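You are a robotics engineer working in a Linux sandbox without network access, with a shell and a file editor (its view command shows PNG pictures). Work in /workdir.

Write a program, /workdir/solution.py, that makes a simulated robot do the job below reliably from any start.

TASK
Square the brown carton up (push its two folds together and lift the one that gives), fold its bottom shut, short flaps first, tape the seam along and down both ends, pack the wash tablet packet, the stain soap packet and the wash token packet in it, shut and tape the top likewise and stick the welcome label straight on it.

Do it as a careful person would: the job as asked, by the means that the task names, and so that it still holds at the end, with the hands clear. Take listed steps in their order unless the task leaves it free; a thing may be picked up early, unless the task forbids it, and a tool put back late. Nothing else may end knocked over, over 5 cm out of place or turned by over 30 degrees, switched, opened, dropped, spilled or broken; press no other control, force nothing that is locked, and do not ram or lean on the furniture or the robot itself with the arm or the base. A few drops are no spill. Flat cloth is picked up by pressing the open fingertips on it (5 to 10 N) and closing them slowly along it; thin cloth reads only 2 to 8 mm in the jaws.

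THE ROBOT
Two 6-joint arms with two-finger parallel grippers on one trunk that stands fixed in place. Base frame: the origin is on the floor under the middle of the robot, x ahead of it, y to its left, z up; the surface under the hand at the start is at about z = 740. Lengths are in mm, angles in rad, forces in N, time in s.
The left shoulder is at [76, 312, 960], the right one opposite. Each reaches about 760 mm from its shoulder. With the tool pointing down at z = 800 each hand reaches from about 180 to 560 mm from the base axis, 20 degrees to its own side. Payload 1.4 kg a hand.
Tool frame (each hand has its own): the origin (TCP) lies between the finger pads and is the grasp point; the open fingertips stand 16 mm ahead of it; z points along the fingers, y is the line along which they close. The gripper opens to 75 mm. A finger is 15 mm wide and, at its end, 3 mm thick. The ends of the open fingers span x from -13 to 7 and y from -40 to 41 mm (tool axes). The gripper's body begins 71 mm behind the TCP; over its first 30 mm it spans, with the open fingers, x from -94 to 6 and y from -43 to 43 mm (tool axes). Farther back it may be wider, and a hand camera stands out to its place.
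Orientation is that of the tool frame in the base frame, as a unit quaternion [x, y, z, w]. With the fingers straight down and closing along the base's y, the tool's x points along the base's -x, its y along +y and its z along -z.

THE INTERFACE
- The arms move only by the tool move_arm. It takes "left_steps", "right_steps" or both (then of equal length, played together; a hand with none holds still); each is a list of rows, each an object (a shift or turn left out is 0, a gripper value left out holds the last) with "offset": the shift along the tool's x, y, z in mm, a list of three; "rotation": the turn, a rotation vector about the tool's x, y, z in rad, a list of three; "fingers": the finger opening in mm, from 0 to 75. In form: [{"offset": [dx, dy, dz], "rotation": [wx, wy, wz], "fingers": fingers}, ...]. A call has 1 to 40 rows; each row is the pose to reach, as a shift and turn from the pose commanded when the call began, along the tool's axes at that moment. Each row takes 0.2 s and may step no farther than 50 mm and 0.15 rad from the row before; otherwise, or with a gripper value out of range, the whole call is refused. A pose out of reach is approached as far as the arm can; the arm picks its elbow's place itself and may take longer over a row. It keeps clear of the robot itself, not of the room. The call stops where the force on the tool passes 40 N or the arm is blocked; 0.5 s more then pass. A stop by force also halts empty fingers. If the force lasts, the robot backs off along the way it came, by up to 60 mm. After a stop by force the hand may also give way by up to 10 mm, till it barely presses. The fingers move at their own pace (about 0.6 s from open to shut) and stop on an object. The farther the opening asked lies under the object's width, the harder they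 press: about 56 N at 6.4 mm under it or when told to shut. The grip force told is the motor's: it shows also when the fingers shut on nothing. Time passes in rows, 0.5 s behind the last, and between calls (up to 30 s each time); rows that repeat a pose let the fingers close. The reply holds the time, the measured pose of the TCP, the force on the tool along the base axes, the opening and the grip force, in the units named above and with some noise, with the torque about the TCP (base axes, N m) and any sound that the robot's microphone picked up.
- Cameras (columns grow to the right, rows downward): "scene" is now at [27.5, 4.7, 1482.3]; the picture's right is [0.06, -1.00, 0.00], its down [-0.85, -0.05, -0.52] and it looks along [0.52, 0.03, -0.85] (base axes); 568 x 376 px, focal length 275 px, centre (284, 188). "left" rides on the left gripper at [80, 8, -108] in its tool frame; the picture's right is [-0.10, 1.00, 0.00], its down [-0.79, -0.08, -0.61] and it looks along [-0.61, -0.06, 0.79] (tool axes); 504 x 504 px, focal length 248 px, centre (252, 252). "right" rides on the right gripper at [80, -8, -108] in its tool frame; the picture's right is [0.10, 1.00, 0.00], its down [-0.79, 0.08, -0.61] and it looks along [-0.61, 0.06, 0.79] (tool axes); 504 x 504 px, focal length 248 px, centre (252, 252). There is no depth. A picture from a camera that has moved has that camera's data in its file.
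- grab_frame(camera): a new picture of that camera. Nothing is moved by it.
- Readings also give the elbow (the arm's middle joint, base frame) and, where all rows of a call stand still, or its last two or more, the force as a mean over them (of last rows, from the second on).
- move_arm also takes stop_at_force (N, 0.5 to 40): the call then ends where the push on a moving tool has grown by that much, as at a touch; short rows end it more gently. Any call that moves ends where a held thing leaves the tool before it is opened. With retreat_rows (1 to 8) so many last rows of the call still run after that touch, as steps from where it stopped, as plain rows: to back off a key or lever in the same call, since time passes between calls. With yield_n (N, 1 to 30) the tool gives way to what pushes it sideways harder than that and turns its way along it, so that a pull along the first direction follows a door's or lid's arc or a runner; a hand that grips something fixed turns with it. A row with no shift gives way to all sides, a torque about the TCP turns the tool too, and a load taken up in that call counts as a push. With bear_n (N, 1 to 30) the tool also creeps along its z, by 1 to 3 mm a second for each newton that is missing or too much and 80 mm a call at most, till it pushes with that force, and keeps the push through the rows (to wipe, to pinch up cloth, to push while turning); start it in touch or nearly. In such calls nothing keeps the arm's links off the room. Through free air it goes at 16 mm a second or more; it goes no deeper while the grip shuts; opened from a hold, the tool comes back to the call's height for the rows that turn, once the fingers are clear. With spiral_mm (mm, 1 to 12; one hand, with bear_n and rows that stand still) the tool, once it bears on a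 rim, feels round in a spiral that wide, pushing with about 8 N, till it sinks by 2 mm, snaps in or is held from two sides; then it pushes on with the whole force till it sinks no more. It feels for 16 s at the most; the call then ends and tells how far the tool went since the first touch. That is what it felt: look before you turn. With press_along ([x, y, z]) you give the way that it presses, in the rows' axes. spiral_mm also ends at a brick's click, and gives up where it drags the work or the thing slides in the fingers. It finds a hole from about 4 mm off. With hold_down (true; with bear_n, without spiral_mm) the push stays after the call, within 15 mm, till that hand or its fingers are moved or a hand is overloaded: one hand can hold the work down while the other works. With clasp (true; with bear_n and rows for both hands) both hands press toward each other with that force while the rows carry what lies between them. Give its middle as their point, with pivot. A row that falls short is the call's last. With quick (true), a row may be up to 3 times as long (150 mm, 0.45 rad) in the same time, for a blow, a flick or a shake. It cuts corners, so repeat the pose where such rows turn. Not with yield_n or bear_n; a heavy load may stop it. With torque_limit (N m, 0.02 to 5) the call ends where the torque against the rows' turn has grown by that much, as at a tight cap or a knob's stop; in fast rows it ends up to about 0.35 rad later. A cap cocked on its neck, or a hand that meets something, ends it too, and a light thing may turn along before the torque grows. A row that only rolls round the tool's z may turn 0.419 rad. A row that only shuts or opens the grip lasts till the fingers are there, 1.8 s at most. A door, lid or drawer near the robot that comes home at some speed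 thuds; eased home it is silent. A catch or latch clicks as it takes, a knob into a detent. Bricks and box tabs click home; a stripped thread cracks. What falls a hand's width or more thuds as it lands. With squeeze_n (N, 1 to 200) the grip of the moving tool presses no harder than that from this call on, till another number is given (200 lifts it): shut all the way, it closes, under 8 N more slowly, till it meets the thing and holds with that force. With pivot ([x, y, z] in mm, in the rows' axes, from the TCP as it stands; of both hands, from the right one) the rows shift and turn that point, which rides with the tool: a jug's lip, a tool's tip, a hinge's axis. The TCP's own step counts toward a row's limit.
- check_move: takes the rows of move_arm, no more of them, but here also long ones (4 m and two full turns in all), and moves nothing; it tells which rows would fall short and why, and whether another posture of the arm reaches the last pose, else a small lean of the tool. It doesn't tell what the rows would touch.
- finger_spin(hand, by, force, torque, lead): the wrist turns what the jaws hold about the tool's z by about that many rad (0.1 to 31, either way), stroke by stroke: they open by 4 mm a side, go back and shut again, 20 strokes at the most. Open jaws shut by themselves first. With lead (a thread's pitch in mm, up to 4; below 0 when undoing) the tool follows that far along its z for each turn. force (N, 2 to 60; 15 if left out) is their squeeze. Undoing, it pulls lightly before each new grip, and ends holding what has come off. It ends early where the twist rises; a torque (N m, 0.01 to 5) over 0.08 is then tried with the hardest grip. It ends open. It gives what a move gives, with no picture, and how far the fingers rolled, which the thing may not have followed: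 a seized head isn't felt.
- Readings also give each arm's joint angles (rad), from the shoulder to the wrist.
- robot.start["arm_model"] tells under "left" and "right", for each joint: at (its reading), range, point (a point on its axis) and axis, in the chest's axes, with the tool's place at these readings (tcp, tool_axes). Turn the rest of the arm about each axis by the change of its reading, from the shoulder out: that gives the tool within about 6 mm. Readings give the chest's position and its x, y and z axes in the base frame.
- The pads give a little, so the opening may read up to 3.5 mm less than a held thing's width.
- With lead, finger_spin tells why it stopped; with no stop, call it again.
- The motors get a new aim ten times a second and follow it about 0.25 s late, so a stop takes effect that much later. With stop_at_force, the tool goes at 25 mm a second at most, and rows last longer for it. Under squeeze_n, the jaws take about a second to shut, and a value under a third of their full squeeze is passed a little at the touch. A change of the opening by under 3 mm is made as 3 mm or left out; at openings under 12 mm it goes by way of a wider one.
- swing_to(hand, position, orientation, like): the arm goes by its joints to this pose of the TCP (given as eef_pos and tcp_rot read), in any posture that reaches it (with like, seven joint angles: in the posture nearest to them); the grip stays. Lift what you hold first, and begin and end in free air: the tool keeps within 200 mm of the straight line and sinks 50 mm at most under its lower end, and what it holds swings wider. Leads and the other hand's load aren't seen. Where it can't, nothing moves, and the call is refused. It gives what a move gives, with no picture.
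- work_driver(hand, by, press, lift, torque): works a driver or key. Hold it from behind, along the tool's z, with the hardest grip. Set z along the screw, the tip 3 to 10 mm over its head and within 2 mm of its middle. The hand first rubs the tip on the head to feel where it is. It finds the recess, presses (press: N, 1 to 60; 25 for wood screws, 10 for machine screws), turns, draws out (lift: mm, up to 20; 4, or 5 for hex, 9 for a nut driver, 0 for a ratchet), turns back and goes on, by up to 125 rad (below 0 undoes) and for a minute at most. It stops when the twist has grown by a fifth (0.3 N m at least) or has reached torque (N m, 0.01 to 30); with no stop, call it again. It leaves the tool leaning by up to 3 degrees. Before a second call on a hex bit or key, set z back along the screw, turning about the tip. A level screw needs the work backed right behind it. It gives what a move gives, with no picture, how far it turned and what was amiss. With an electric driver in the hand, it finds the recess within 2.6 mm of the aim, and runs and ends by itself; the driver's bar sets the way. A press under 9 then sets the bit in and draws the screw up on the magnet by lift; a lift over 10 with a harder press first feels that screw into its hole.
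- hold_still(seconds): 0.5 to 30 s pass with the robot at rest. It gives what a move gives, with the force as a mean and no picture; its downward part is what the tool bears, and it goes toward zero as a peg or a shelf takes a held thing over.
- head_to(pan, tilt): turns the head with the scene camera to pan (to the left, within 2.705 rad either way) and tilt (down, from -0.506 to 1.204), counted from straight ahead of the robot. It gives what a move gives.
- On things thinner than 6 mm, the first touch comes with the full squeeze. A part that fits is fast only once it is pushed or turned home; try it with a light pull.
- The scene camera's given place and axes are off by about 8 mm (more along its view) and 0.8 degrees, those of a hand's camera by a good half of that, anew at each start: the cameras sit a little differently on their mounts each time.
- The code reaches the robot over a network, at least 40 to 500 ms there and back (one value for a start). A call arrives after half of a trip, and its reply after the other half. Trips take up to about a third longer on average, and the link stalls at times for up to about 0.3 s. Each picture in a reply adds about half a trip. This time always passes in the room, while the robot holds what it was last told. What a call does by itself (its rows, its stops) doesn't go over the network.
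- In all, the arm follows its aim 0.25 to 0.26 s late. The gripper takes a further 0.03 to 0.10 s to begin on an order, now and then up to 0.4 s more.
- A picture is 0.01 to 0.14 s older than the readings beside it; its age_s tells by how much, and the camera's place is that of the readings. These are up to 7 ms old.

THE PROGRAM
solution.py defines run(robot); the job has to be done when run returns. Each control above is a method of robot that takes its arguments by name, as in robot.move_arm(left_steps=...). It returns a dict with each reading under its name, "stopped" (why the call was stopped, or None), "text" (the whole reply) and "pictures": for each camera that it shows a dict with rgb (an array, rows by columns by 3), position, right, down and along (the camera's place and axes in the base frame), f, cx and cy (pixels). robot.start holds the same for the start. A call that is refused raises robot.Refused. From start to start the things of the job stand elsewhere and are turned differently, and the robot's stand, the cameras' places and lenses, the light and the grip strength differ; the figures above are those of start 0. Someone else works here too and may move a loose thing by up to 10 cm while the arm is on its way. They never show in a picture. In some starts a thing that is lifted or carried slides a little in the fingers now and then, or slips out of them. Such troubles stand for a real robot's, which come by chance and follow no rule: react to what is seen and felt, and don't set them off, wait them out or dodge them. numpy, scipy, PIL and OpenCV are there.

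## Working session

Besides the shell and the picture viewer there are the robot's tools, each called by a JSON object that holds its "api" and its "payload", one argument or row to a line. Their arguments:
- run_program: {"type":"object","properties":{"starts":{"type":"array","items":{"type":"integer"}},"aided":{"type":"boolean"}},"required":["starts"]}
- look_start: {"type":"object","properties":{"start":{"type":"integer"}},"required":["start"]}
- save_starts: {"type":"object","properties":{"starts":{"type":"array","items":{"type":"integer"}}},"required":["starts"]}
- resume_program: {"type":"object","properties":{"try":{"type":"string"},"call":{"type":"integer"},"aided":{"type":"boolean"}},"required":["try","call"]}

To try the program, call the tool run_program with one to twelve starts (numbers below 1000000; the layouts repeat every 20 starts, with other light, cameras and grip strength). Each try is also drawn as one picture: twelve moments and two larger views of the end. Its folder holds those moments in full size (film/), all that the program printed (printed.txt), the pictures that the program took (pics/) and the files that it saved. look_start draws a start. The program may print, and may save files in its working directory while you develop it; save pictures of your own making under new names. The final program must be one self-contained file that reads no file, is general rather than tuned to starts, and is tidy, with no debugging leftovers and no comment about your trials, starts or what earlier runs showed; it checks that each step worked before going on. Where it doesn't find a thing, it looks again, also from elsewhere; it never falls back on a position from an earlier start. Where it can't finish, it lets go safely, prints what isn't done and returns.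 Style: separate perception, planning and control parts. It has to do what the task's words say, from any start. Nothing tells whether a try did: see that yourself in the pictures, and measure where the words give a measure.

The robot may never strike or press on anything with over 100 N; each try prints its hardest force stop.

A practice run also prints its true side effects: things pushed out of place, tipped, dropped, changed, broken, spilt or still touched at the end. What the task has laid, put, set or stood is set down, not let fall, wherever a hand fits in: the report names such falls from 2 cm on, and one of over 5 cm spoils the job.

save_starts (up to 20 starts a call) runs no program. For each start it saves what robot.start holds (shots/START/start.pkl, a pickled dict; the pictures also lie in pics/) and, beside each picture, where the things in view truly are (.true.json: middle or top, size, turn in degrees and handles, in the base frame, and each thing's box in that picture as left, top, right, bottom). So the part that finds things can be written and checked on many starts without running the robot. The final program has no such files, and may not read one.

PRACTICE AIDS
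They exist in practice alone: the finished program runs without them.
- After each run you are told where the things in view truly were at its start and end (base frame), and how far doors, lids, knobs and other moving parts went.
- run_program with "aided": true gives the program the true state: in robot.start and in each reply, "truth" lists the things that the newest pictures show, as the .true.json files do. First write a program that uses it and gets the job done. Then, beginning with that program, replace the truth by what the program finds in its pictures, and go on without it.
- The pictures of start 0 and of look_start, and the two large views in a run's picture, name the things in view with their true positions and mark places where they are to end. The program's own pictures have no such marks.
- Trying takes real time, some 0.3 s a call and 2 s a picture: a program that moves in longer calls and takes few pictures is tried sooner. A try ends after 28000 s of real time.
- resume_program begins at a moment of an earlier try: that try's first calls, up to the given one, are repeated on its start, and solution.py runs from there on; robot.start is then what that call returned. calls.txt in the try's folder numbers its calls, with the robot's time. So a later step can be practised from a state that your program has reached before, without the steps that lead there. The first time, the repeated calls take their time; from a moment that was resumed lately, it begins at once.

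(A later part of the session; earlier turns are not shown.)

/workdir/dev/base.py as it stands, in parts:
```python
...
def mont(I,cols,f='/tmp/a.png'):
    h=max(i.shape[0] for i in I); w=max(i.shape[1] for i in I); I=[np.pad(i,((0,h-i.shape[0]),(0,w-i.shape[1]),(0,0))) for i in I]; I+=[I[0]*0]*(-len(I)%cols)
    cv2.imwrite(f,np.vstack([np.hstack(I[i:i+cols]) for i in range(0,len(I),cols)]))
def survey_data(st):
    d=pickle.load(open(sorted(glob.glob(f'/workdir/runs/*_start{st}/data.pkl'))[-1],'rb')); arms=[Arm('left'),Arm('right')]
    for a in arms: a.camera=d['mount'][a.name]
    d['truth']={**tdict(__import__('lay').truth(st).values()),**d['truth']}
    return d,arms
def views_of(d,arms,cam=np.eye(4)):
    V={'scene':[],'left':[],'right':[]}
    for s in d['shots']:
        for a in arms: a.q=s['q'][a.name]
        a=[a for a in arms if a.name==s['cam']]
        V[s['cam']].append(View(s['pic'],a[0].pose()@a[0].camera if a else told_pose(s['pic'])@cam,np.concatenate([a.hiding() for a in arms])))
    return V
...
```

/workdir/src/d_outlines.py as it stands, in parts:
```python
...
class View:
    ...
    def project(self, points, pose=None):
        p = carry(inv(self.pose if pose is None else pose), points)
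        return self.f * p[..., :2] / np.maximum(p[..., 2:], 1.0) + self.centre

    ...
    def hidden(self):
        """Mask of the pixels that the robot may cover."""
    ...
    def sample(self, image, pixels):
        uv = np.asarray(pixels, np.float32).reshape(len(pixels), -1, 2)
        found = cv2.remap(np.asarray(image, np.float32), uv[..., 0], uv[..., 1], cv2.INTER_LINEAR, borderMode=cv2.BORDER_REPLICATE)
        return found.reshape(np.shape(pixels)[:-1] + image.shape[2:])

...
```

```bash
cd /workdir/dev; cat dbg.py base.py k1.py x1.py lay.py mk.sh r.sh last.sh crop.py mont.py
```

```text
# ---------------- development aids ----------------
import pickle,glob,sys,os,time
np.set_printoptions(precision=1,suppress=True,linewidth=220)
_LOG=[]; CALLS=[0]; STATE={}; DRY=[False]
def log(*a):
    if not _LOG: _LOG.append(open('log.txt','w') if not DRY[0] else sys.stdout)
    _LOG[0].write(' '.join(str(x) for x in a)+'\n'); _LOG[0].flush()
_play=Control.play
def _logged(s,rows,fingers=None,**o):
    n=len(s.sounds); ok=_play(s,rows,fingers,**o)
    if not DRY[0] or os.environ.get('V'):
      for a in rows:
        log('   #%d t%.0f'%(CALLS[0],s.reply['time']),a.name[0],a.tip().round().astype(int),'lag',(a.tip()-place(rows[a][-1]@TIP)).round().astype(int),'F',np.round(s.reply[a.name+'_ft_force']).astype(int),'w',a.width,'m%.2f'%joint_margin(a.q),s.halted or '',*s.sounds[n:])
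    if s.halted: log('   HALT',s.halted,s.reply.get(s.halted,''))
    return ok
Control.play=_logged
def tdict(tr): return {t['name'].replace('brown carton ','').replace('brown ',''):t for t in tr}
class Spy:
    def __init__(s,robot): s._r=robot; s.start=robot.start; s.Refused=robot.Refused; s.truth={}; s.known={}; s.take(robot.start)
    def take(s,r): s.truth=tdict(r.get('truth',[])); s.known.update(s.truth); s.last=r
    def __getattr__(s,n):
        f=getattr(s._r,n)
        def g(**k):
            r=f(**k); CALLS[0]+=1; s.take(r); return r
        return g
def carton_from_truth(t,Wd=90):
    for n,k in(('left wall',0),('right wall',0),('back wall',1)):
        if n in t: Wd=180-t[n]['now'] if k else t[n]['now']; break
    fl={n:v['now'] for n,v in t.items() if 'flap' in n}
    c,s=75*np.cos(np.radians(Wd)),75*np.sin(np.radians(Wd)); K=np.array([[-110-c,s,0],[110-c,s,0],[110+c,-s,0],[-110+c,-s,0]]); a_=[];b_=[]
    for i,w in enumerate(['front','right','back','left']):
        a,b=K[i],K[(i+1)%4]; n=np.cross(EZ,unit(b-a)); m=(a+b)/2+1.5*n; h=46.7 if i%2 else 50.7
        k='carton' if i==0 else w+' wall'
        if k in t: a_.append(m); b_.append(t[k]['centre'])
        for e,en in((1,'top'),(-1,'bottom')):
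            k=f'{w} {en} flap'
            if k in t:
                an=np.radians(fl[k]); pv=m+e*h*EZ; a_+=[pv,pv+38.2*(e*EZ*np.cos(an)-n*np.sin(an))]; b_+=[t[k]['pivot'],t[k]['centre']]
    if len(a_)<4: return None,Wd,fl
    a_=np.array(a_);b_=np.array(b_); R=Rotation.align_vectors(b_-b_.mean(0),a_-a_.mean(0))[0].as_matrix(); T=shift(b_.mean(0)-R@a_.mean(0)); T[:3,:3]=R
    return T,Wd,fl
def true_pose(v): return flat_pose(*v['centre'],v['yaw']*DEG)
class Fake:
    """kinematic stand-in for dry runs"""
    class Refused(Exception): pass
    def __init__(s,start):
        s.A={h:Arm(h) for h in('left','right')}; s.P={h:s.A[h].pose(np.delete(start[h+'_joint angles'],2)) for h in s.A}; s.w={h:start[h+'_width'] for h in s.A}; s.t=0; s.start=start; s.pics=start['pictures']
        s.M={h:inv(s.P[h])@told_pose(s.pics[h]) for h in s.A}
    def reply(s):
        r=dict(time=s.t,stopped=None,text='',pictures={'scene':s.pics['scene']})
        for h in s.A:
            C=s.P[h]@s.M[h]; r['pictures'][h]=dict(s.pics[h],position=place(C),right=C[:3,0],down=C[:3,1],along=C[:3,2])
            r.update({h+'_eef_pos':place(s.P[h]),h+'_tcp_rot':Rotation.from_matrix(s.P[h][:3,:3]).as_quat(),h+'_width':s.w[h],h+'_ft_force':np.zeros(3),h+'_finger_force':0})
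        return r
    def move_arm(s,**k):
        for h in s.A:
            rows=k.get(h+'_steps')
            if not rows: continue
            P=np.array([s.P[h]]+[s.P[h]@shift(r['offset'])@turn(r['rotation'],1.) for r in rows]); d,a=gap_between(P[:-1],P[1:])
            assert d.max()<=50 and a.max()<=.15,(d.max(),a.max())
            m=s.A[h].margin(P[1:])
            if m.min()<-.03: log('   !! margin',h,m.min().round(2),s.A[h].joints(P[1:])[m.argmin()].round(2).tolist(),sys._getframe(5).f_code.co_name,sys._getframe(5).f_lineno)
            s.P[h]=P[-1]; s.w[h]=rows[-1].get('fingers',s.w[h]); n=len(rows)
        s.t+=.2*n+.6; return s.reply()
    def swing_to(s,hand,position,orientation,like):
        s.P[hand]=shift(position); s.P[hand][:3,:3]=Rotation.from_quat(orientation).as_matrix(); return s.reply()
    def grab_frame(s,camera): return s.reply()
    def hold_still(s,seconds): return s.reply()
    def head_to(s,**k): return s.reply()
def shot(st): return pickle.load(open(f'/workdir/shots/{st}/start.pkl','rb'))
import glob,sys,pickle
exec(''.join(open(f).read() for f in sorted(glob.glob('/workdir/src/[a-y]_*.py')))+open('/workdir/dev/dbg.py').read()); DRY[0]=True
def draw(view,blocks,behind=(),k=1,col=(0,255,0),im=None):
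    if im is None: im=cv2.resize(view.raw[...,::-1],None,fx=k,fy=k,interpolation=cv2.INTER_CUBIC)
    o=Outline(view,view.pose,blocks,behind,2,spacing=4)
    for p,f in zip(o.pixels,o.free): cv2.circle(im,tuple(((p+.5)*k-.5).round().astype(int).tolist()),1 if k>1.5 else 0,col if f else (255,0,255),-1)
    return im
def mont(I,cols,f='/tmp/a.png'):
    h=max(i.shape[0] for i in I); w=max(i.shape[1] for i in I); I=[np.pad(i,((0,h-i.shape[0]),(0,w-i.shape[1]),(0,0))) for i in I]; I+=[I[0]*0]*(-len(I)%cols)
    cv2.imwrite(f,np.vstack([np.hstack(I[i:i+cols]) for i in range(0,len(I),cols)]))
def survey_data(st):
    d=pickle.load(open(sorted(glob.glob(f'/workdir/runs/*_start{st}/data.pkl'))[-1],'rb')); arms=[Arm('left'),Arm('right')]
    for a in arms: a.camera=d['mount'][a.name]
    d['truth']={**tdict(__import__('lay').truth(st).values()),**d['truth']}
    return d,arms
def views_of(d,arms,cam=np.eye(4)):
    V={'scene':[],'left':[],'right':[]}
    for s in d['shots']:
        for a in arms: a.q=s['q'][a.name]
        a=[a for a in arms if a.name==s['cam']]
        V[s['cam']].append(View(s['pic'],a[0].pose()@a[0].camera if a else told_pose(s['pic'])@cam,np.concatenate([a.hiding() for a in arms])))
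    return V
def true_blocks(t):
    T,W,_=carton_from_truth(t)
    return carton_blocks(T,W*DEG)+[Block(true_pose(v),v['size'],n) for n,v in t.items() if 'packet' in n]
exec(open('/workdir/dev/base.py').read())
R=[]
for st in map(int,sys.argv[1:]):
    d,arms=survey_data(st); V=views_of(d,arms); t0=time.time()
    cam,err,share=calibrate(V['scene'][:1],{a:V[a.name] for a in arms},{a:[s['q'][a.name] for s in d['shots'] if s['cam']==a.name] for a in arms})
    new=[adjusted(a,err[a]) for a in arms]; tips=[finger_apexes(V[a.name],a) for a in arms]; t1=time.time()-t0
    V=views_of(d,new,cam); B=true_blocks(d['truth']); out=[]; c=shift(450,50,750)
    for n in V:
        x,H,f=fit_outline(V[n],lambda x:(B,[c@twist(x)@inv(c)@v.pose for v in V[n]]),[8,8,8,.015,.015,.015],tries=100); out+=[n[0],x[:3],x[3:]/DEG]
    print(st,'%.2f %.0fs'%(share,t1),*out)
    for a,n,tp in zip(arms,new,tips): e=err[a]; print('      ',e[:3],e[3:6]/DEG,e[6:12]/DEG,e[12:15],e[15:]/DEG,'tips',(V['left'][0].project(FINGER_APEX,n.camera)-tp).ravel())
    pickle.dump(dict(cam=cam,arms=new,tips=tips),open(f'k/{st}.pkl','wb'))
def run(robot):
    robot=Spy(robot); S=Scene(); C=Control(robot,S); D=[]
    S.things['unknown']=[Block(shift(600,0,780),(800,1400,80)),Block(shift(800,100,870),(460,700,280))]
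    for a in C.arms: C.travel(a,rest_pose(a),OPEN)
    C.note(robot.head_to(pan=0,tilt=1.05))
    def shoot(a=None):
        v=C.view(a); D.append(dict(cam=a.name if a else 'scene',pic=robot.last['pictures'][a.name if a else 'scene'],q={b.name:b.q for b in C.arms}))
    shoot()
    for a in C.arms:
        for q in survey_postures(a,S): C.travel(a,a.pose(q)); shoot(a)
        C.travel(a,rest_pose(a))
    shoot()
    pickle.dump(dict(shots=D,truth=robot.known,mount={a.name:a.camera for a in C.arms}),open('data.pkl','wb'))
if __name__=='__main__':
    DRY[0]=True; os.environ['V']='1'; run(Fake(shot(8)))
import json,glob,pickle,numpy as np,cv2
def truth(i):
    T={}
    for f in glob.glob(f'/workdir/shots/{i}/pics/*.true.json'):
        for t in json.load(open(f))['things']: T[t['name']]=t
    return T
if __name__=='__main__':
  tiles=[]
  for i in range(20):
    s=pickle.load(open(f'/workdir/shots/{i}/start.pkl','rb')); P=s['pictures']['scene']
    k=4.; W,H=int(1500/k),int(900/k)
    Y,X=np.meshgrid(750-np.arange(W)*k,1000-np.arange(H)*k)
    D=np.dstack([X,Y,X*0+742])-P['position']; z=D@P['along']
    u=(D@P['right'])/z*P['f']+P['cx']; v=(D@P['down'])/z*P['f']+P['cy']
    im=cv2.remap(np.ascontiguousarray(P['rgb'][...,::-1]),u.astype('f4'),v.astype('f4'),cv2.INTER_LINEAR)
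    px=lambda p:(int((750-p[1])/k),int((1000-p[0])/k))
    for n,t in truth(i).items():
        if 'size' not in t or 'centre' not in t: continue
        a=np.radians(t['yaw']); ex=np.array([np.cos(a),np.sin(a)]); ey=np.array([-ex[1],ex[0]]); c=np.array(t['centre'][:2]); sx,sy=t['size'][:2]
        if n=='brown carton': c=c+75*ex; sx,sy=370,250
        cv2.polylines(im,[np.array([px(c+ex*sx/2*a+ey*sy/2*b) for a,b in[(1,1),(1,-1),(-1,-1),(-1,1)]])],True,(0,255,255),1)
    cv2.drawMarker(im,px([400,0]),(0,255,0),0,10); cv2.putText(im,str(i),(5,20),0,0.7,(255,0,255),2)
    tiles.append(im)
  cv2.imwrite('/tmp/a.png',np.vstack([np.hstack(tiles[r*4:r*4+4]) for r in range(5)]))
#!/bin/bash
cat /workdir/src/[a-y]_*.py /workdir/dev/dbg.py /workdir/dev/$1 > /workdir/solution.py; cd /workdir; python3 -m py_compile solution.py
#!/bin/bash
R=$(ls -d /workdir/runs/* | tail -1); grep -E "${1:-RES|TRUTH|!!}" $R/log.txt | cut -c1-${2:-200}; cp $R/film.png /tmp/f.png
#!/bin/bash
# last.sh "left:-1 scene:-2 ..." [cols] [scale]: montage of pictures of the latest run
R=$(ls -d /workdir/runs/* | tail -1); F=""
for s in $1; do c=${s%%:*}; i=${s##*:}; F="$F $(python3 -c "import glob;f=sorted(glob.glob('$R/pics/*_$c.png'),key=lambda s:int(s.split('/')[-1].split('_')[0]));print(f[$i])")"; done
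python3 /workdir/dev/mont.py /tmp/a.png ${2:-3} ${3:-1} $F
import cv2,glob,sys,numpy as np
# crop.py cam x0 y0 x1 y1 scale cols [first [last]]
cam=sys.argv[1]; x0,y0,x1,y1,sc,cols=map(float,sys.argv[2:8]); R=sorted(glob.glob('/workdir/runs/*'))[-1]
F=sorted(glob.glob(R+'/pics/*_%s.png'%cam),key=lambda s:int(s.split('/')[-1].split('_')[0]))
if len(sys.argv)>8: F=F[int(sys.argv[8]):int(sys.argv[9]) if len(sys.argv)>9 else None]
I=[cv2.putText(cv2.resize((cv2.imread(f) if cam=="scene" else cv2.imread(f)[::-1,::-1].copy())[int(y0):int(y1),int(x0):int(x1)],None,fx=sc,fy=sc,interpolation=cv2.INTER_CUBIC),f.split('/')[-1],(3,12),0,.4,(0,255,255)) for f in F]; cols=int(cols)
I+=[I[0]*0]*(-len(I)%cols); cv2.imwrite('/tmp/a.png',np.vstack([np.hstack(I[i:i+cols]) for i in range(0,len(I),cols)]))
import sys
from PIL import Image, ImageDraw
# usage: mont.py out cols scale files...   (hand pictures are turned upright by 180 deg)
out,cols,sc=sys.argv[1],int(sys.argv[2]),float(sys.argv[3]); fs=sys.argv[4:]
ims=[]
for f in fs:
    im=Image.open(f).convert('RGB')
    if im.size[0]==im.size[1]: im=im.rotate(180)
    im=im.resize((int(im.size[0]*sc),int(im.size[1]*sc)),Image.LANCZOS); ImageDraw.Draw(im).text((3,3),f.split('/')[-1],fill=(255,255,0)); ims.append(im)
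w=max(i.size[0] for i in ims);h=max(i.size[1] for i in ims)
W=Image.new('RGB',(w*cols,h*((len(ims)+cols-1)//cols)))
for k,i in enumerate(ims): W.paste(i,((k%cols)*w,(k//cols)*h))
W.save(out)
```

```bash
cd /workdir/dev/old; cat e2.py; sed -n 60,142p lib1.py; cat x2.py y0.py
```

```text
def run(robot):
    b=Bot(robot); t=tr(b); o,ex,ey=cframe(b)
    def press(o,ex,F,z=0):
        return {h:(*loaded(h,*tipped(o+ex*x+ez*(zz+z),nat(h,o+ex*x,20)),-ez*F),0) for h,x,zz in (('left',-60,10),('right',180,12))}
    b.go(press(o,ex,0,100)); b.go(press(o,ex,0,10)); b.go(press(o,ex,6))
    b.go(press(np.array([385,90,740.]),ex,6),speed=10); tr(b); b.go(press(np.array([385,90,740.]),ex,0,100)); tr(b)
    o,ex,ey=cframe(b)
    if o[0]>420: return
    RLf=lambda tl:frame(-ez*np.cos(np.radians(tl))+ex*np.sin(np.radians(tl)),-ey)
    RRf=lambda tl:frame(-ez*np.cos(np.radians(tl))-ex*np.sin(np.radians(tl)),-ey)
    RL=RLf(40); RR=RRf(40)
    tipL=lambda x,z:o+ex*x+ez*z-RL[:,2]*16
    tipR=lambda x,z:o+ex*x+ez*z-RR[:,2]*16
    b.go({'left':(tipL(-125,130),RL,0),'right':(tipR(275,130),RR,0)})
    b.go({'left':(tipL(-125,20),RL,0),'right':(tipR(275,20),RR,0)})
    b.go({'left':(tipL(-125,-5),RL,0),'right':(tipR(275,-5),RR,0)})
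    zl=tip(b,'left')[2]-740; zr=tip(b,'right')[2]-740; hr=7.5
    b.go({'left':(tipL(-122,zl-1),RL,0),'right':(tipR(275,zr+hr),RR,0)})
    b.go({'left':(tipL(-110,zl-1),RL,0),'right':(tipR(258,zr+hr),RR,0)})
    for F,z in [(6,0),(8,10),(12,12),(16,12)]:
        b.go({'left':(*loaded('left',tipL(-112,zl-1),RL,ex*F),0),'right':(*loaded('right',tipR(262,zr+hr+z),RR,-ex*F),0)},speed=15); print('RES',W(b))
        if W(b)>6: break
    def arc(an,F,r=148):
        a=np.radians(an); d=ex*np.cos(a/2.5)+ez*np.sin(a/2.5)
        if an>90: d=ex*np.cos(np.radians(36))+ez*np.sin(np.radians(36))
        b.go({'left':(*loaded('left',tipL(-112,zl-1),RL,ex*F-ez*2),0),'right':(*loaded('right',tipR(110+152*np.cos(a)+3*np.sin(a),zr+3+r*np.sin(a)),RR,-d*F),0)},speed=8)
        print('RES',an,F,'W',W(b),'F',b.r['right_ft_force'],b.r['left_ft_force'],T(b)['carton']['centre'] if 'carton' in T(b) else '')
    for an,F in [(15,9),(25,6),(35,5),(45,4),(60,4),(75,4)]: arc(an,F)
    RL=RLf(57); RR=RRf(55)
    for an,F in [(75,4),(90,4),(100,4),(110,4),(120,4),(130,4)]: arc(an,F)
    tr(b); b.pic('left'); b.pic('right')
    for an,F in [(120,0),(105,0),(90,0),(75,0),(60,0),(45,0)]: arc(an,F)
    robot.hold_still(seconds=5); tr(b); print('RES',W(b))
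        if rec and all(np.linalg.norm(np.array(rec[-1][2][h+'_eef_pos'])-b.pose(h)[0])<3 for h in SIDE) and t-rec[-1][2]['time']<15:
            for h,c,r in rec: b.cmd[h]=c
            REC.extend(rec); print('resumed from',f); return
    raise Exception('no record')
def nat(h,p,lean=0,roll=0):
    az=np.arctan2(p[1]-300*SIDE[h],p[0]-60)
    return Rz(az)@Ry(-np.radians(lean))@DOWN@Rz(np.radians(roll))
def tipped(p,R): return np.array(p,float)-16*R[:,2],R
def line(a,b,step=15,turn=0.08):
    (p0,R0),(p1,R1)=a[:2],b[:2]; w=logR(R0.T@R1)
    n=max(1,int(np.ceil(max(np.linalg.norm(p1-p0)/step,np.linalg.norm(w)/turn))))
    return [(p0+(p1-p0)*k/n,R0@rv(w*k/n)) for k in range(1,n+1)]
def cen(b,n): return np.array(T(b)[n]['centre'])
def look(b):
    tr(b); print('RES',{k:(v['centre'],v.get('now')) for k,v in T(b).items() if 'wall' in k})
def clasp_pose(h,c,yaw,half,tau,pitch):
    s=SIDE[h]; Y=Rz(yaw)
    return tipped(c+Y@[0,s*half,0],Y@Ry(-np.radians(pitch))@Rx(-s*np.radians(tau))@DOWN)
def tumble(b,c0,yaw0,c1,yaw1,p0,p1,zup,F=7,tau=60,half=112):
    b.go({h:(*clasp_pose(h,c0+ez*100,yaw0,half+40,tau,p0),0) for h in SIDE})
    b.go({h:(*clasp_pose(h,c0,yaw0,half+30,tau,p0),0) for h in SIDE})
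    b.go({h:(*clasp_pose(h,c0,yaw0,half,tau,p0),0) for h in SIDE},speed=8)
    def P(c,yaw,pi,F): return {h:(*loaded(h,*clasp_pose(h,c,yaw,half,tau,pi),Rz(yaw)@[0,-SIDE[h]*F,0]),0) for h in SIDE}
    b.go(P(c0,yaw0,p0,F),speed=5); look(b)
    up0=np.r_[c0[:2],zup]; up1=np.r_[c1[:2],zup]
    b.go(P(up0,yaw0,p0,F),speed=10); look(b)
    rows=[P(up0+(up1-up0)*u,yaw0+(yaw1-yaw0)*u,p0+(p1-p0)*u,F) for u in np.linspace(0,1,25)[1:]]
    path(b,{h:[r[h] for r in rows] for h in SIDE}); look(b)
    b.go(P(c1,yaw1,p1,F),speed=6); look(b)
    b.go(P(c1,yaw1,p1,0),speed=5)
    b.go({h:(*clasp_pose(h,c1,yaw1,half+40,tau,p1),0) for h in SIDE},speed=8); look(b)
WALLS=['front','right','back','left']
def panels(Wd,fl={}):
    """name -> centre, axes (along hinge, away from hinge, normal), half sizes, pivot; box frame"""
    c,s=75*np.cos(np.radians(Wd)),75*np.sin(np.radians(Wd))
    K=np.array([[-110-c,s,0],[110-c,s,0],[110+c,-s,0],[-110+c,-s,0]]); P={}
    for i,w in enumerate(WALLS):
        a,b=K[i],K[(i+1)%4]; u=unit(b-a); n=np.cross(ez,u); m=(a+b)/2+1.5*n; h=46.7 if i%2 else 50.7; L=np.linalg.norm(b-a)/2
        P[w+' wall']=(m,np.c_[u,ez,n],np.array([L,h,1.5]),None)
        for e,en in((1,'top'),(-1,'bottom')):
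            an=np.radians(fl.get(f'{w} {en} flap',0)); d=e*ez*np.cos(an)-n*np.sin(an); pv=m+e*h*ez
            P[f'{w} {en} flap']=(pv+38.2*d,np.c_[u,d,np.cross(u,d)],np.array([L-3,37.5,1.5]),pv)
    return P
def box(b,show=True):
    t=T(b); Wd=W(b)
    if Wd is None: Wd=b.__dict__.get('Wd',90)
    b.Wd=Wd
    fl={n:v['now'] for n,v in t.items() if 'flap' in n}; P=panels(Wd,fl); A=[];B=[]
    for n,v in t.items():
        n='front wall' if n=='carton' else n
        if n in P:
            A.append(P[n][0]); B.append(v['centre'])
            if 'flap' in n: A.append(P[n][3]); B.append(v['pivot'])
    A=np.array(A);B=np.array(B); 
    if len(A)<4: print('BOX ?'); return None,None
    R=Rot.align_vectors(B-B.mean(0),A-A.mean(0))[0].as_matrix(); c=B.mean(0)-R@A.mean(0)
    if show: print('BOX',c,'yaw %.1f'%np.degrees(np.arctan2(R[1,0],R[0,0])),'X',np.round(R[:,0]*100),'Z',np.round(R[:,2]*100),'W',Wd,' '.join('%s=%.0f'%(''.join(w[0] for w in n.split()[:2]).upper(),a) for n,a in sorted(fl.items()) if abs(a)>1),'res %.1f'%np.abs(A@R.T+c-B).max())
    return c,R
def look(b,pic='scene'):
    r=b.robot.grab_frame(camera=pic); b.r=dict(b.r,truth=r['truth']); return box(b)
def clasp_pose(h,c,yaw,half,spin,lean,dz=0):
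    s=SIDE[h]; Y=Rz(yaw)
    R=Y@Ry(-lean)@Rx(s*np.radians(11))@Ry(lean)@Ry(-np.radians(spin))@Rx(-s*np.pi/2)@DOWN
    return tipped(c+Y@[0,s*half,0]+Y@Ry(-np.radians(spin))@[-s*dz*.7,0,-s*dz*.7]*1,R)
def tumble(b,c0,yaw0,c1,yaw1,p0,p1,zup,F=5,half=114,dz=0):
    up0=np.r_[c0[:2],zup]; up1=np.r_[c1[:2],zup]
    keys=[(c0+ez*40,yaw0,40,p0),(c0,yaw0,25,p0),(c0,yaw0,-12,p0),(up0,yaw0,-12,p0),(up1,yaw1,-12,p1),(c1,yaw1,-12,p1),(c1,yaw1,30,p1)]
    L={h:max(np.radians(np.arange(-80,81,5)),key=lambda l:min(.3,*[margin(ik(h,*clasp_pose(h,c,y,half+d,sp,l))+[0,0,0,0,0.2,0]) for c,y,d,sp in keys])-abs(l)*.05) for h in SIDE}; print('lean',L)
    G=lambda c,yaw,d,sp:{h:(*clasp_pose(h,c,yaw,half+d,sp,L[h],dz=dz),0) for h in SIDE}
    b.go(G(c0+ez*40,yaw0,40,p0)); b.go(G(c0,yaw0,25,p0)); b.go(G(c0,yaw0,2,p0),speed=8)
    def P(c,yaw,pi,F): return {h:(*loaded(h,*clasp_pose(h,c,yaw,half,pi,L[h],dz=dz),Rz(yaw)@[0,-SIDE[h]*F,.5]),0) for h in SIDE}
    b.go(P(c0,yaw0,p0,F),speed=4); look(b)
    b.go(P(up0,yaw0,p0,F),speed=10); look(b)
    rows=[P(up0+(up1-up0)*u,yaw0+(yaw1-yaw0)*u,p0+(p1-p0)*u,F) for u in np.linspace(0,1,25)[1:]]
    path(b,{h:[r[h] for r in rows] for h in SIDE}); look(b)
    b.go(P(c1,yaw1,p1,F),speed=6); look(b)
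    b.go(P(c1,yaw1,p1,0),speed=5)
    b.go(G(c1,yaw1,30,p1),speed=8); look(b)
def show(s,h):
    if any('out of reach' in k for k in s.r):
        print('  !!',[(k,v) for k,v in s.r.items() if 'out of reach' in k]); s.cmd={k:s.pose(k) for k in SIDE}
    _show(s,h); REC.append((h,s.cmd[h],{k:v for k,v in s.r.items() if k not in('pictures','arm_model')})); pickle.dump(REC,open('rec.pkl','wb'))
Bot.show=show
def turn_by_flap(A,hand,box,goal,side):
    way=blend(box,goal,np.linspace(0,1,7))
    G=np.array([shift(x,side*76.5,LONG_HINGE+FLAP-12)@turn(EY,t)@DOWN@turn(EZ,r) for x in(0,) for t in np.arange(-60,61,10)*DEG for r in(0,np.pi)])
    P=way[None]@G[:,None]
    i,m,c=choose(hand,P,0.3*(1+G[:,2,2]),hand_balls(hand,30),A.scene.blocks(['carton']),A.balls(OTHER[hand])); log('turn',i,m,c)
    A.travel(hand,shift(0,0,50)@P[i,0],50); A.follow({hand:P[i,0]},12); A.settle({hand:P[i,0]}); A.grip(hand,0)
    A.follow({hand:shift(0,0,3)@P[i]},12,.08); A.settle({hand:P[i,-1]}); A.grip(hand,50); A.follow({hand:shift(0,0,50)@P[i,-1]})
def flap_touch(box,s,a,r,lean,F=0,roll=0):
    a=a*DEG; hand='left' if s>0 else 'right'
    T=box@shift(0,s*76.5,LONG_HINGE)@turn(EX,s*a)@shift(0,s*4.5,r)
    R=moved_to(box@turn(EX,-s*lean*DEG)@DOWN,place(T))@inv(TIP)
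    return pressing(hand,R,-s*F*T[:3,1])
def run(robot):
    STATE['c0']=69; A=begin(robot); box=facing(upright(true_box(A,expect=flat_pose(378.5,-2.7,866.4,-96.4*DEG))),-np.pi/2)@turn(EZ,np.pi/2); true_scene(A)
    def G(inset,depth): return {h:box@shift(-42,SIDE[h]*(110-inset),SHORT_HINGE-depth)@DOWN@inv(TIP) for h in HANDS}
    A.follow(G(10,-35),10); A.follow(G(18,-35),10,fingers={h:60 for h in HANDS},rest=2); A.settle(G(18,-35))
    A.follow(G(18,15),5); true_box(A,None); A.follow(G(18,28),4); true_box(A,None)
    A.follow(G(10,28),2,fingers={h:(60,35) for h in HANDS},squeeze_n=15); true_box(A,None)
    A.follow(G(3,28),2,fingers={h:(35,16) for h in HANDS},rest=2); true_box(A,None)
    A.follow(G(2,28),2,fingers={h:11 for h in HANDS},rest=3); true_box(A,None); log(A.reply['left_finger_force'],A.reply['right_finger_force']); A.picture('left')
    A.follow(G(15,28),4,fingers={h:(11,55) for h in HANDS},squeeze_n=200); A.follow(G(15,-40),8); 
    box=facing(upright(true_box(A,expect=box@turn(EZ,-np.pi/2))),-np.pi/2)
    A.scene.things['carton']=carton_blocks(box,upper=(0,88*DEG)); save(A)
    A.travel('left',shift(330,380,1020)@turn(EY,-.5)@DOWN,0)
    turn_by_flap(A,'right',box,flat_pose(400,0,place(box)[2],-np.pi),-1)
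    box=facing(upright(true_box(A,expect=flat_pose(400,0,866.4,0))),0); A.scene.things['carton']=carton_blocks(box,upper=(0,88*DEG))
    for h in HANDS: A.travel(h,shift(0,SIDE[h]*25,0)@flap_touch(box,SIDE[h],0,58,35),0)
    save(A,box=box)
    def arc(L,F,r=58,lean=35):
        A.follow({h:[flap_touch(box,SIDE[h],a,r,lean,F) for a in L] for h in HANDS},6); true_box(A,None)
    arc([0],1); arc([10,20,30],2); arc([40,50,60],2); arc([70,80,90],2,55); arc([90],4,55); arc([90],8,55); A.picture('left')
    arc([90,75,60,45,30,15],0); true_box(A); save(A)
if __name__=='__main__':
    STATE['dry']=1; save=lambda A,**k:0
    run(Fake({h:shift(350,SIDE[h]*75,960)@turn(EX,-SIDE[h]*.1)@turn(EY,-.2)@DOWN for h in HANDS}))
def turn_by_flap(A,hand,box,goal,side):
    way=blend(box,goal,np.linspace(0,1,7))
    G=np.array([shift(x,side*76.5,LONG_HINGE+FLAP-12)@turn(EY,t)@DOWN@turn(EZ,r) for x in(0,) for t in np.arange(-60,61,10)*DEG for r in(0,np.pi)])
    P=way[None]@G[:,None]
    i,m,c=choose(hand,P,0.3*(1+G[:,2,2]),hand_balls(hand,30),A.scene.blocks(['carton']),A.balls(OTHER[hand])); log('turn',i,m,c)
    A.travel(hand,shift(0,0,50)@P[i,0],50); A.follow({hand:P[i,0]},12); A.settle({hand:P[i,0]}); A.grip(hand,0)
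    A.follow({hand:shift(0,0,3)@P[i]},12,.08); A.settle({hand:P[i,-1]}); A.grip(hand,50); A.follow({hand:shift(0,0,50)@P[i,-1]})
def flap_touch(box,s,a,r,lean,F=0,roll=0):
    a=a*DEG; hand='left' if s>0 else 'right'
    T=box@shift(0,s*76.5,LONG_HINGE)@turn(EX,s*a)@shift(0,s*4.5,r)
    R=moved_to(box@turn(EX,-s*lean*DEG)@DOWN,place(T))@inv(TIP)
    return pressing(hand,R,-s*F*T[:3,1])
def gun_grip(beta,rev,x=-50): return frame([x,-18,-6],np.array([np.sin(beta*DEG),0,-np.cos(beta*DEG)]),rev*EX)
def gun_blocks(G): return [b.carried(G) for b in GUN_BLOCKS]
def take_gun(A,G,grip):
    T=G@grip; A.scene.things['gun']=gun_blocks(G)
    A.travel('right',shift(0,0,70)@T,60); A.follow({'right':T},12); A.settle({'right':T}); A.grip('right',0,squeeze_n=200)
    del A.scene.things['gun']; A.load['right']=carry_balls(inv(grip),GUN_BALLS)
def put_gun(A,G,grip):
    T=G@grip; A.follow({'right':shift(0,0,12)@T},10); A.settle({'right':shift(0,0,12)@T}); A.follow({'right':shift(0,0,-16)@A.aim['right']},4); A.follow({'right':T},4); A.grip('right',60); A.load['right']=np.zeros((0,4))
    A.follow({'right':shift(0,0,80)@T}); A.scene.things['gun']=gun_blocks(G)
def true_gun(A,expect,pic='scene'):
    if STATE.get('dry'): return expect
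    A.picture(pic)
    if 'red tape gun' not in A.robot.truth: A.picture('right')
    g=A.robot.truth['red tape gun']; log('GUN',g['centre'],g['yaw'],g['tilt']); return true_pose(A,'red tape gun')
def flap_push(box,s,a,r,lean,N=0,D=0,half=76.5,hinge=LONG_HINGE,off=4.):
    hand='left' if s>0 else 'right'
    T=box@shift(0,s*half,hinge)@turn(EX,s*a*DEG)@shift(0,s*off,r)
    R=moved_to(box@turn(EX,-s*lean*DEG)@turn(EY,-10*DEG)@DOWN,place(T))@inv(TIP)
    return pressing(hand,R,-s*N*T[:3,1]-D*T[:3,2])
def fold_one(A,box,s,half=76.5,hinge=LONG_HINGE,out=15):
    hand='left' if s>0 else 'right'; other=OTHER[hand]
    back=lambda gap:moved_to(box@turn(EX,s*50*DEG)@turn(EY,-10*DEG)@DOWN,carry(box,[0,-s*(half+3+gap),hinge-12]))@inv(TIP)
    push=lambda y,z,lean:moved_to(box@turn(EY,-out*DEG)@turn(EX,-s*lean*DEG)@DOWN@turn(EZ,s*np.pi/2),carry(box,[0,s*(half+y),hinge+z]))@inv(TIP)
    A.travel(other,back(28),0); A.travel(hand,push(65,55,5),0); A.follow({hand:push(40,52,5),other:back(3)},10)
    K=[(40,52,5),(-8,52,5),(-27,48,8),(-42,37,14),(-51,20,18),(-53,0,20)]
    log('left',A.trace({hand:[push(*k) for k in K]},{other:back(0)},watch=lambda:true_box(A,None)))
    A.follow({other:back(30),hand:push(-53,4,20)},8)
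    A.follow({hand:[push(*k) for k in((-50,25,20),(-32,55,20),(-5,85,20))]},10)
def lane_gun(lane,s,z,phi,y=0):
    """roller middle at (s,y,z) of the lane frame (x travel, origin on the top at its middle)"""
    p=phi*DEG; R=np.eye(4); R[:3,:3]=np.array([[-np.cos(p),0,-np.sin(p)],[-np.sin(p),0,np.cos(p)],[0,1,0]]).T
    return lane@shift(s,y,z)@R@shift(-ROLLER)
def gun_tool(lane,s,z,phi,grip,Fs=0,Fz=0,y=0):
    T=lane_gun(lane,s,z,phi,y)@grip
    return pressing('right',T,lane[:3,:3]@[Fs,0,Fz],carry(inv(grip),ROLLER))
def show_tape(A,pic=None):
    if pic: A.picture(pic)
    if STATE.get('dry'): return
    for k,v in A.robot.truth.items():
        if 'tape' in k or 'strip' in k: log('   T',k,{a:b for a,b in v.items() if a not in('name','box')})
def roller_at(A,lane,grip): return carry(inv(lane)@A.pose('right')@inv(grip),ROLLER)
def stroke(A,lane,grip,sag,s,z,phi,Fs=0,Fz=0,y=0,step=6):
    P=gun_tool(lane,s,z,phi,grip,Fs,Fz,y); A.follow({'right':tool_pose('right',joints_for('right',P)+sag)},step)
    G=inv(lane)@A.pose('right')@inv(grip); log('roller',carry(G,ROLLER),'phi %.0f'%(np.arctan2(-G[2,0],-G[0,0])/DEG),'cmd',s,z,phi,Fs,Fz); true_box(A,None)
CAM_ALONG={'left':unit([-.61,-.06,.79]),'right':unit([-.61,.06,.79])}
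def look_pose(A,hand,target,frm,dist=260,cone=20,below=12,opening=0):
    """tool pose whose camera sees the target from about the direction frm"""
    R,t=orientations(-unit(frm),cone*DEG); a=carry(turn(EY,below*DEG),CAM_ALONG[hand]); a=unit(CAM_ALONG[hand]+np.tan(below*DEG)*np.array([-.79,0,-.61]))
    C=frame(CAMERA_AT[hand],a,EX); P=moved_to(R,np.asarray(target)-dist*R[:,:3,2])@inv(C)
    i,m,c=choose(hand,P[:,None],t+.3*(1-np.abs(P[:,2,0]*0+1))+.4*np.abs(P[:,2,1]),A.tool_balls(hand,opening),A.scene.blocks(),A.balls(OTHER[hand]),room=50); log('look',m,c)
    return P[i]
def look(A,hand,target,frm,opening=0,**k):
    A.travel(hand,look_pose(A,hand,target,frm,opening=opening,**k),opening); return A.picture(hand)
GUN_WEIGHT=4.7
def gun_strain(q,grip,force):
    """joint offsets for the gun's weight and a force exerted by the roller"""
    T=tool_pose('right',q); axes,pts=joint_axes('right',q); G=T@inv(grip)
    tq=lambda p,f:np.sum(axes*np.cross(p-pts,f),-1)
    return (tq(carry(G,ROLLER),force)+tq(carry(G,[10,0,0]),GUN_WEIGHT*EZ))/JOINT_STIFFNESS
class Stroke:
    def __init__(s,A,lane,grip): s.A,s.lane,s.grip,s.trim=A,lane,grip,np.zeros(6)
    def at(s): return roller_at(s.A,s.lane,s.grip)
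    def go(s,p,phi,n=None,F=0,y=0,gain=.6,step=6,follow=True):
        """n: outward normal in (s,z)"""
        A=s.A; p=np.array([p[0],y,p[1]],float); f=np.zeros(3)
        if n is not None:
            n=unit([n[0],0,n[1]]); f=-F*n
            if follow: p=p+n*np.clip((s.at()-p)@n,-10,10)
        q=joints_for('right',lane_gun(s.lane,p[0],p[2],phi,p[1])@s.grip)
        A.follow({'right':tool_pose('right',q+gun_strain(q,s.grip,s.lane[:3,:3]@f)+s.trim)},step)
        r=s.at()
        if n is not None: p=p+n*((r-p)@n)
        e=joints_for('right',lane_gun(s.lane,p[0],p[2],phi,p[1])@s.grip)-A.joints('right'); s.trim=np.clip(s.trim+gain*e,-.12,.12)
        G=inv(s.lane)@A.pose('right')@inv(s.grip); log('roller',r,'phi %.0f'%(np.arctan2(-G[2,0],-G[0,0])/DEG),'cmd',p,phi,F,'trim',s.trim/DEG); true_box(A,None)
```

```bash
cd /workdir/dev/old; cat x5.py x6.py; ls /workdir/runs | tail -15
```

```text
def turn_by_flap(A,hand,box,goal,side):
    way=blend(box,goal,np.linspace(0,1,7))
    G=np.array([shift(x,side*76.5,LONG_HINGE+FLAP-12)@turn(EY,t)@DOWN@turn(EZ,r) for x in(0,) for t in np.arange(-60,61,10)*DEG for r in(0,np.pi)])
    P=way[None]@G[:,None]
    i,m,c=choose(hand,P,0.3*(1+G[:,2,2]),hand_balls(hand,30),A.scene.blocks(['carton']),A.balls(OTHER[hand])); log('turn',i,m,c)
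    A.travel(hand,shift(0,0,50)@P[i,0],50); A.follow({hand:P[i,0]},12); A.settle({hand:P[i,0]}); A.grip(hand,0)
    A.follow({hand:shift(0,0,3)@P[i]},12,.08); A.settle({hand:P[i,-1]}); A.grip(hand,50); A.follow({hand:shift(0,0,50)@P[i,-1]})
def flap_touch(box,s,a,r,lean,F=0,roll=0):
    a=a*DEG; hand='left' if s>0 else 'right'
    T=box@shift(0,s*76.5,LONG_HINGE)@turn(EX,s*a)@shift(0,s*4.5,r)
    R=moved_to(box@turn(EX,-s*lean*DEG)@DOWN,place(T))@inv(TIP)
    return pressing(hand,R,-s*F*T[:3,1])
def gun_grip(beta,rev,x=-50): return frame([x,-18,-6],np.array([np.sin(beta*DEG),0,-np.cos(beta*DEG)]),rev*EX)
def gun_blocks(G): return [b.carried(G) for b in GUN_BLOCKS]
def take_gun(A,G,grip):
    T=G@grip; A.scene.things['gun']=gun_blocks(G)
    A.travel('right',shift(0,0,70)@T,60); A.follow({'right':T},12); A.settle({'right':T}); A.grip('right',0,squeeze_n=200)
    del A.scene.things['gun']; A.load['right']=carry_balls(inv(grip),GUN_BALLS)
def put_gun(A,G,grip):
    T=G@grip; A.follow({'right':shift(0,0,12)@T},10); A.settle({'right':shift(0,0,12)@T}); A.follow({'right':shift(0,0,-16)@A.aim['right']},4); A.follow({'right':T},4); A.grip('right',60); A.load['right']=np.zeros((0,4))
    A.follow({'right':shift(0,0,80)@T}); A.scene.things['gun']=gun_blocks(G)
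def true_gun(A,expect,pic='scene'):
    if STATE.get('dry'): return expect
    A.picture(pic)
    if 'red tape gun' not in A.robot.truth: A.picture('right')
    g=A.robot.truth['red tape gun']; log('GUN',g['centre'],g['yaw'],g['tilt']); return true_pose(A,'red tape gun')
def flap_push(box,s,a,r,lean,N=0,D=0,half=76.5,hinge=LONG_HINGE,off=4.):
    hand='left' if s>0 else 'right'
    T=box@shift(0,s*half,hinge)@turn(EX,s*a*DEG)@shift(0,s*off,r)
    R=moved_to(box@turn(EX,-s*lean*DEG)@turn(EY,-10*DEG)@DOWN,place(T))@inv(TIP)
    return pressing(hand,R,-s*N*T[:3,1]-D*T[:3,2])
def fold_one(A,box,s,half=76.5,hinge=LONG_HINGE,out=15):
    hand='left' if s>0 else 'right'; other=OTHER[hand]
    back=lambda gap:moved_to(box@turn(EX,s*50*DEG)@turn(EY,-10*DEG)@DOWN,carry(box,[0,-s*(half+3+gap),hinge-12]))@inv(TIP)
    push=lambda y,z,lean:moved_to(box@turn(EY,-out*DEG)@turn(EX,-s*lean*DEG)@DOWN@turn(EZ,s*np.pi/2),carry(box,[0,s*(half+y),hinge+z]))@inv(TIP)
    A.travel(other,back(28),0); A.travel(hand,push(65,55,5),0); A.follow({hand:push(40,52,5),other:back(3)},10)
    K=[(40,52,5),(-8,52,5),(-27,48,8),(-42,37,14),(-51,20,18),(-53,0,20)]
    log('left',A.trace({hand:[push(*k) for k in K]},{other:back(0)},watch=lambda:true_box(A,None)))
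    A.follow({other:back(30),hand:push(-53,4,20)},8)
    A.follow({hand:[push(*k) for k in((-50,25,20),(-32,55,20),(-5,85,20))]},10)
def run(robot):
    A=begin(robot); box=STATE['box']; true_scene(A)
    fold_one(A,shift(0,5,0)@box,1); box=facing(upright(true_box(A,expect=box)),0); A.scene.things['carton']=carton_blocks(box,upper=(0,90*DEG))[:2*3]+carton_blocks(box,upper=(0,90*DEG))[6:]
    A.scene.things['carton'][1]=carton_blocks(box,upper=(48*DEG,90*DEG))[1]
    fold_one(A,shift(0,5,0)@box,-1)
    box=facing(upright(true_box(A,expect=box)),0); A.scene.things['carton']=carton_blocks(box,upper=(48*DEG,90*DEG))
    A.travel('left',shift(330,380,1020)@turn(EY,-.5)@DOWN,0); save(A,box=box)
    G0=flat_pose(504,-388,769,-2*DEG); G1=flat_pose(400,-410,769,-95*DEG)
    g=gun_grip(15,-1); take_gun(A,G0,g); A.follow({'right':shift(0,0,50)@G0@g},10); A.travel('right',shift(0,0,50)@G1@g,step=20); put_gun(A,G1,g)
    G1=true_gun(A,G1); g=gun_grip(0,1); take_gun(A,G1,g); A.follow({'right':shift(0,0,100)@G1@g},10); true_gun(A,G1); save(A,grip=g)
if __name__=='__main__': dry(run,'034*/save_102.pkl',8)
def turn_by_flap(A,hand,box,goal,side):
    way=blend(box,goal,np.linspace(0,1,7))
    G=np.array([shift(x,side*76.5,LONG_HINGE+FLAP-12)@turn(EY,t)@DOWN@turn(EZ,r) for x in(0,) for t in np.arange(-60,61,10)*DEG for r in(0,np.pi)])
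    P=way[None]@G[:,None]
    i,m,c=choose(hand,P,0.3*(1+G[:,2,2]),hand_balls(hand,30),A.scene.blocks(['carton']),A.balls(OTHER[hand])); log('turn',i,m,c)
    A.travel(hand,shift(0,0,50)@P[i,0],50); A.follow({hand:P[i,0]},12); A.settle({hand:P[i,0]}); A.grip(hand,0)
    A.follow({hand:shift(0,0,3)@P[i]},12,.08); A.settle({hand:P[i,-1]}); A.grip(hand,50); A.follow({hand:shift(0,0,50)@P[i,-1]})
def flap_touch(box,s,a,r,lean,F=0,roll=0):
    a=a*DEG; hand='left' if s>0 else 'right'
    T=box@shift(0,s*76.5,LONG_HINGE)@turn(EX,s*a)@shift(0,s*4.5,r)
    R=moved_to(box@turn(EX,-s*lean*DEG)@DOWN,place(T))@inv(TIP)
    return pressing(hand,R,-s*F*T[:3,1])
def gun_grip(beta,rev,x=-50): return frame([x,-18,-6],np.array([np.sin(beta*DEG),0,-np.cos(beta*DEG)]),rev*EX)
def gun_blocks(G): return [b.carried(G) for b in GUN_BLOCKS]
def take_gun(A,G,grip):
    T=G@grip; A.scene.things['gun']=gun_blocks(G)
    A.travel('right',shift(0,0,70)@T,60); A.follow({'right':T},12); A.settle({'right':T}); A.grip('right',0,squeeze_n=200)
    del A.scene.things['gun']; A.load['right']=carry_balls(inv(grip),GUN_BALLS)
def put_gun(A,G,grip):
    T=G@grip; A.follow({'right':shift(0,0,12)@T},10); A.settle({'right':shift(0,0,12)@T}); A.follow({'right':shift(0,0,-16)@A.aim['right']},4); A.follow({'right':T},4); A.grip('right',60); A.load['right']=np.zeros((0,4))
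    A.follow({'right':shift(0,0,80)@T}); A.scene.things['gun']=gun_blocks(G)
def true_gun(A,expect,pic='scene'):
    if STATE.get('dry'): return expect
    A.picture(pic)
    if 'red tape gun' not in A.robot.truth: A.picture('right')
    g=A.robot.truth['red tape gun']; log('GUN',g['centre'],g['yaw'],g['tilt']); return true_pose(A,'red tape gun')
def flap_push(box,s,a,r,lean,N=0,D=0,half=76.5,hinge=LONG_HINGE,off=4.):
    hand='left' if s>0 else 'right'
    T=box@shift(0,s*half,hinge)@turn(EX,s*a*DEG)@shift(0,s*off,r)
    R=moved_to(box@turn(EX,-s*lean*DEG)@turn(EY,-10*DEG)@DOWN,place(T))@inv(TIP)
    return pressing(hand,R,-s*N*T[:3,1]-D*T[:3,2])
def fold_one(A,box,s,half=76.5,hinge=LONG_HINGE,out=15):
    hand='left' if s>0 else 'right'; other=OTHER[hand]
    back=lambda gap:moved_to(box@turn(EX,s*50*DEG)@turn(EY,-10*DEG)@DOWN,carry(box,[0,-s*(half+3+gap),hinge-12]))@inv(TIP)
    push=lambda y,z,lean:moved_to(box@turn(EY,-out*DEG)@turn(EX,-s*lean*DEG)@DOWN@turn(EZ,s*np.pi/2),carry(box,[0,s*(half+y),hinge+z]))@inv(TIP)
    A.travel(other,back(28),0); A.travel(hand,push(65,55,5),0); A.follow({hand:push(40,52,5),other:back(3)},10)
    K=[(40,52,5),(-8,52,5),(-27,48,8),(-42,37,14),(-51,20,18),(-53,0,20)]
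    log('left',A.trace({hand:[push(*k) for k in K]},{other:back(0)},watch=lambda:true_box(A,None)))
    A.follow({other:back(30),hand:push(-53,4,20)},8)
    A.follow({hand:[push(*k) for k in((-50,25,20),(-32,55,20),(-5,85,20))]},10)
def lane_gun(lane,s,z,phi,y=0):
    """roller middle at (s,y,z) of the lane frame (x travel, origin on the top at its middle)"""
    p=phi*DEG; R=np.eye(4); R[:3,:3]=np.array([[-np.cos(p),0,-np.sin(p)],[-np.sin(p),0,np.cos(p)],[0,1,0]]).T
    return lane@shift(s,y,z)@R@shift(-ROLLER)
def gun_tool(lane,s,z,phi,grip,Fs=0,Fz=0,y=0):
    T=lane_gun(lane,s,z,phi,y)@grip
    return pressing('right',T,lane[:3,:3]@[Fs,0,Fz],carry(inv(grip),ROLLER))
def show_tape(A,pic=None):
    if pic: A.picture(pic)
    if STATE.get('dry'): return
    for k,v in A.robot.truth.items():
        if 'tape' in k or 'strip' in k: log('   T',k,{a:b for a,b in v.items() if a not in('name','box')})
def roller_at(A,lane,grip): return carry(inv(lane)@A.pose('right')@inv(grip),ROLLER)
def stroke(A,lane,grip,sag,s,z,phi,Fs=0,Fz=0,y=0,step=6):
    P=gun_tool(lane,s,z,phi,grip,Fs,Fz,y); A.follow({'right':tool_pose('right',joints_for('right',P)+sag)},step)
    G=inv(lane)@A.pose('right')@inv(grip); log('roller',carry(G,ROLLER),'phi %.0f'%(np.arctan2(-G[2,0],-G[0,0])/DEG),'cmd',s,z,phi,Fs,Fz); true_box(A,None)
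CAM_ALONG={'left':unit([-.61,-.06,.79]),'right':unit([-.61,.06,.79])}
def look_pose(A,hand,target,frm,dist=260,cone=20,below=12,opening=0):
    """tool pose whose camera sees the target from about the direction frm"""
    R,t=orientations(-unit(frm),cone*DEG); a=carry(turn(EY,below*DEG),CAM_ALONG[hand]); a=unit(CAM_ALONG[hand]+np.tan(below*DEG)*np.array([-.79,0,-.61]))
    C=frame(CAMERA_AT[hand],a,EX); P=moved_to(R,np.asarray(target)-dist*R[:,:3,2])@inv(C)
    i,m,c=choose(hand,P[:,None],t+.3*(1-np.abs(P[:,2,0]*0+1))+.4*np.abs(P[:,2,1]),A.tool_balls(hand,opening),A.scene.blocks(),A.balls(OTHER[hand]),room=50); log('look',m,c)
    return P[i]
def look(A,hand,target,frm,opening=0,**k):
    A.travel(hand,look_pose(A,hand,target,frm,opening=opening,**k),opening); return A.picture(hand)
GUN_WEIGHT=4.7
def gun_strain(q,grip,force):
    """joint offsets for the gun's weight and a force exerted by the roller"""
    T=tool_pose('right',q); axes,pts=joint_axes('right',q); G=T@inv(grip)
    tq=lambda p,f:np.sum(axes*np.cross(p-pts,f),-1)
    return (tq(carry(G,ROLLER),force)+tq(carry(G,[10,0,0]),GUN_WEIGHT*EZ))/JOINT_STIFFNESS
class Stroke:
    def __init__(s,A,lane,grip): s.A,s.lane,s.grip,s.trim=A,lane,grip,np.zeros(6)
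    def at(s): return roller_at(s.A,s.lane,s.grip)
    def go(s,p,phi,n=None,F=0,y=0,gain=.6,step=6,follow=True):
        """n: outward normal in (s,z)"""
        A=s.A; p=np.array([p[0],y,p[1]],float); f=np.zeros(3)
        if n is not None:
            n=unit([n[0],0,n[1]]); f=-F*n
            if follow: p=p+n*np.clip((s.at()-p)@n,-10,10)
        q=joints_for('right',lane_gun(s.lane,p[0],p[2],phi,p[1])@s.grip)
        A.follow({'right':tool_pose('right',q+gun_strain(q,s.grip,s.lane[:3,:3]@f)+s.trim)},step)
        r=s.at()
        if n is not None: p=p+n*((r-p)@n)
        e=joints_for('right',lane_gun(s.lane,p[0],p[2],phi,p[1])@s.grip)-A.joints('right'); s.trim=np.clip(s.trim+gain*e,-.12,.12)
        G=inv(s.lane)@A.pose('right')@inv(s.grip); log('roller',r,'phi %.0f'%(np.arctan2(-G[2,0],-G[0,0])/DEG),'cmd',p,phi,F,'trim',s.trim/DEG); true_box(A,None)
def run(robot):
    A=begin(robot); grip=STATE['grip']; L0=STATE['lane']; lane=shift(3,8,4)@L0
    S=Stroke(A,lane,grip); S.trim=np.array([.1,0,.5,-.9,-.3,-.3])*DEG
    S.go((112,14),40,(0,1),4); S.go((130,5),39,gain=.5)
    for i in range(4):
        S.go((136,-16),38,gain=.7)
        if S.at()[2]<-11: break
    S.go((128,-14),38,(1,0),4,follow=False)
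    for z in(-24,-36,-48): S.go((128,z),38,(1,0),4)
    save(A,trim=S.trim)
    for p in(44,50,56,62,68): S.go((128,-48),p,(1,0),4)
    S.go((160,-40),55); S.go((165,10),55); S.go((165,30),55,y=60);  A.picture('scene'); save(A)
    A.follow({'left':shift(0,0,30)@A.pose('left')})
    look(A,'left',carry(lane,[110,0,-20]),[-.6,.8,.4],dist=260,opening=75)
if __name__=='__main__': dry(run,'051*/save_213.pkl',8,(0,22))
052_start8
053_start8
054_start12
054_start3
054_start8
055_start0
055_start1
055_start2
055_start3
055_start4
055_start5
055_start6
055_start7
055_start8
055_start9
```

View /workdir/start0/pics/000_scene.png

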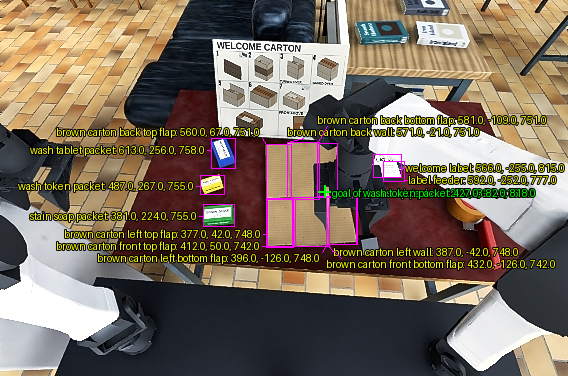

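```bash
cd /workdir/dev; cat > v1.py <<'E'
exec(open('/workdir/dev/base.py').read())
I=[]
for st in (0,1,2,3,4,5,6,7):
    d,arms=survey_data(st); k=pickle.load(open(f'k/{st}.pkl','rb')); V=views_of(d,k['arms'],k['cam']); v=V['scene'][0]
    Y,X=np.meshgrid(750-np.arange(600)*2.5,1000-np.arange(340)*2.5); P=np.dstack([X,Y,X*0+745])
    im=v.sample(v.rgb,v.project(P)); h=v.sample(v.hidden().astype('f4'),v.project(P))>.5
    im[h]=im[h]*.6+[0,0,90]; I.append(im[...,::-1].astype('u1'))
mont(I,2)
E
python3 v1.py
```

```text
(no output)
```

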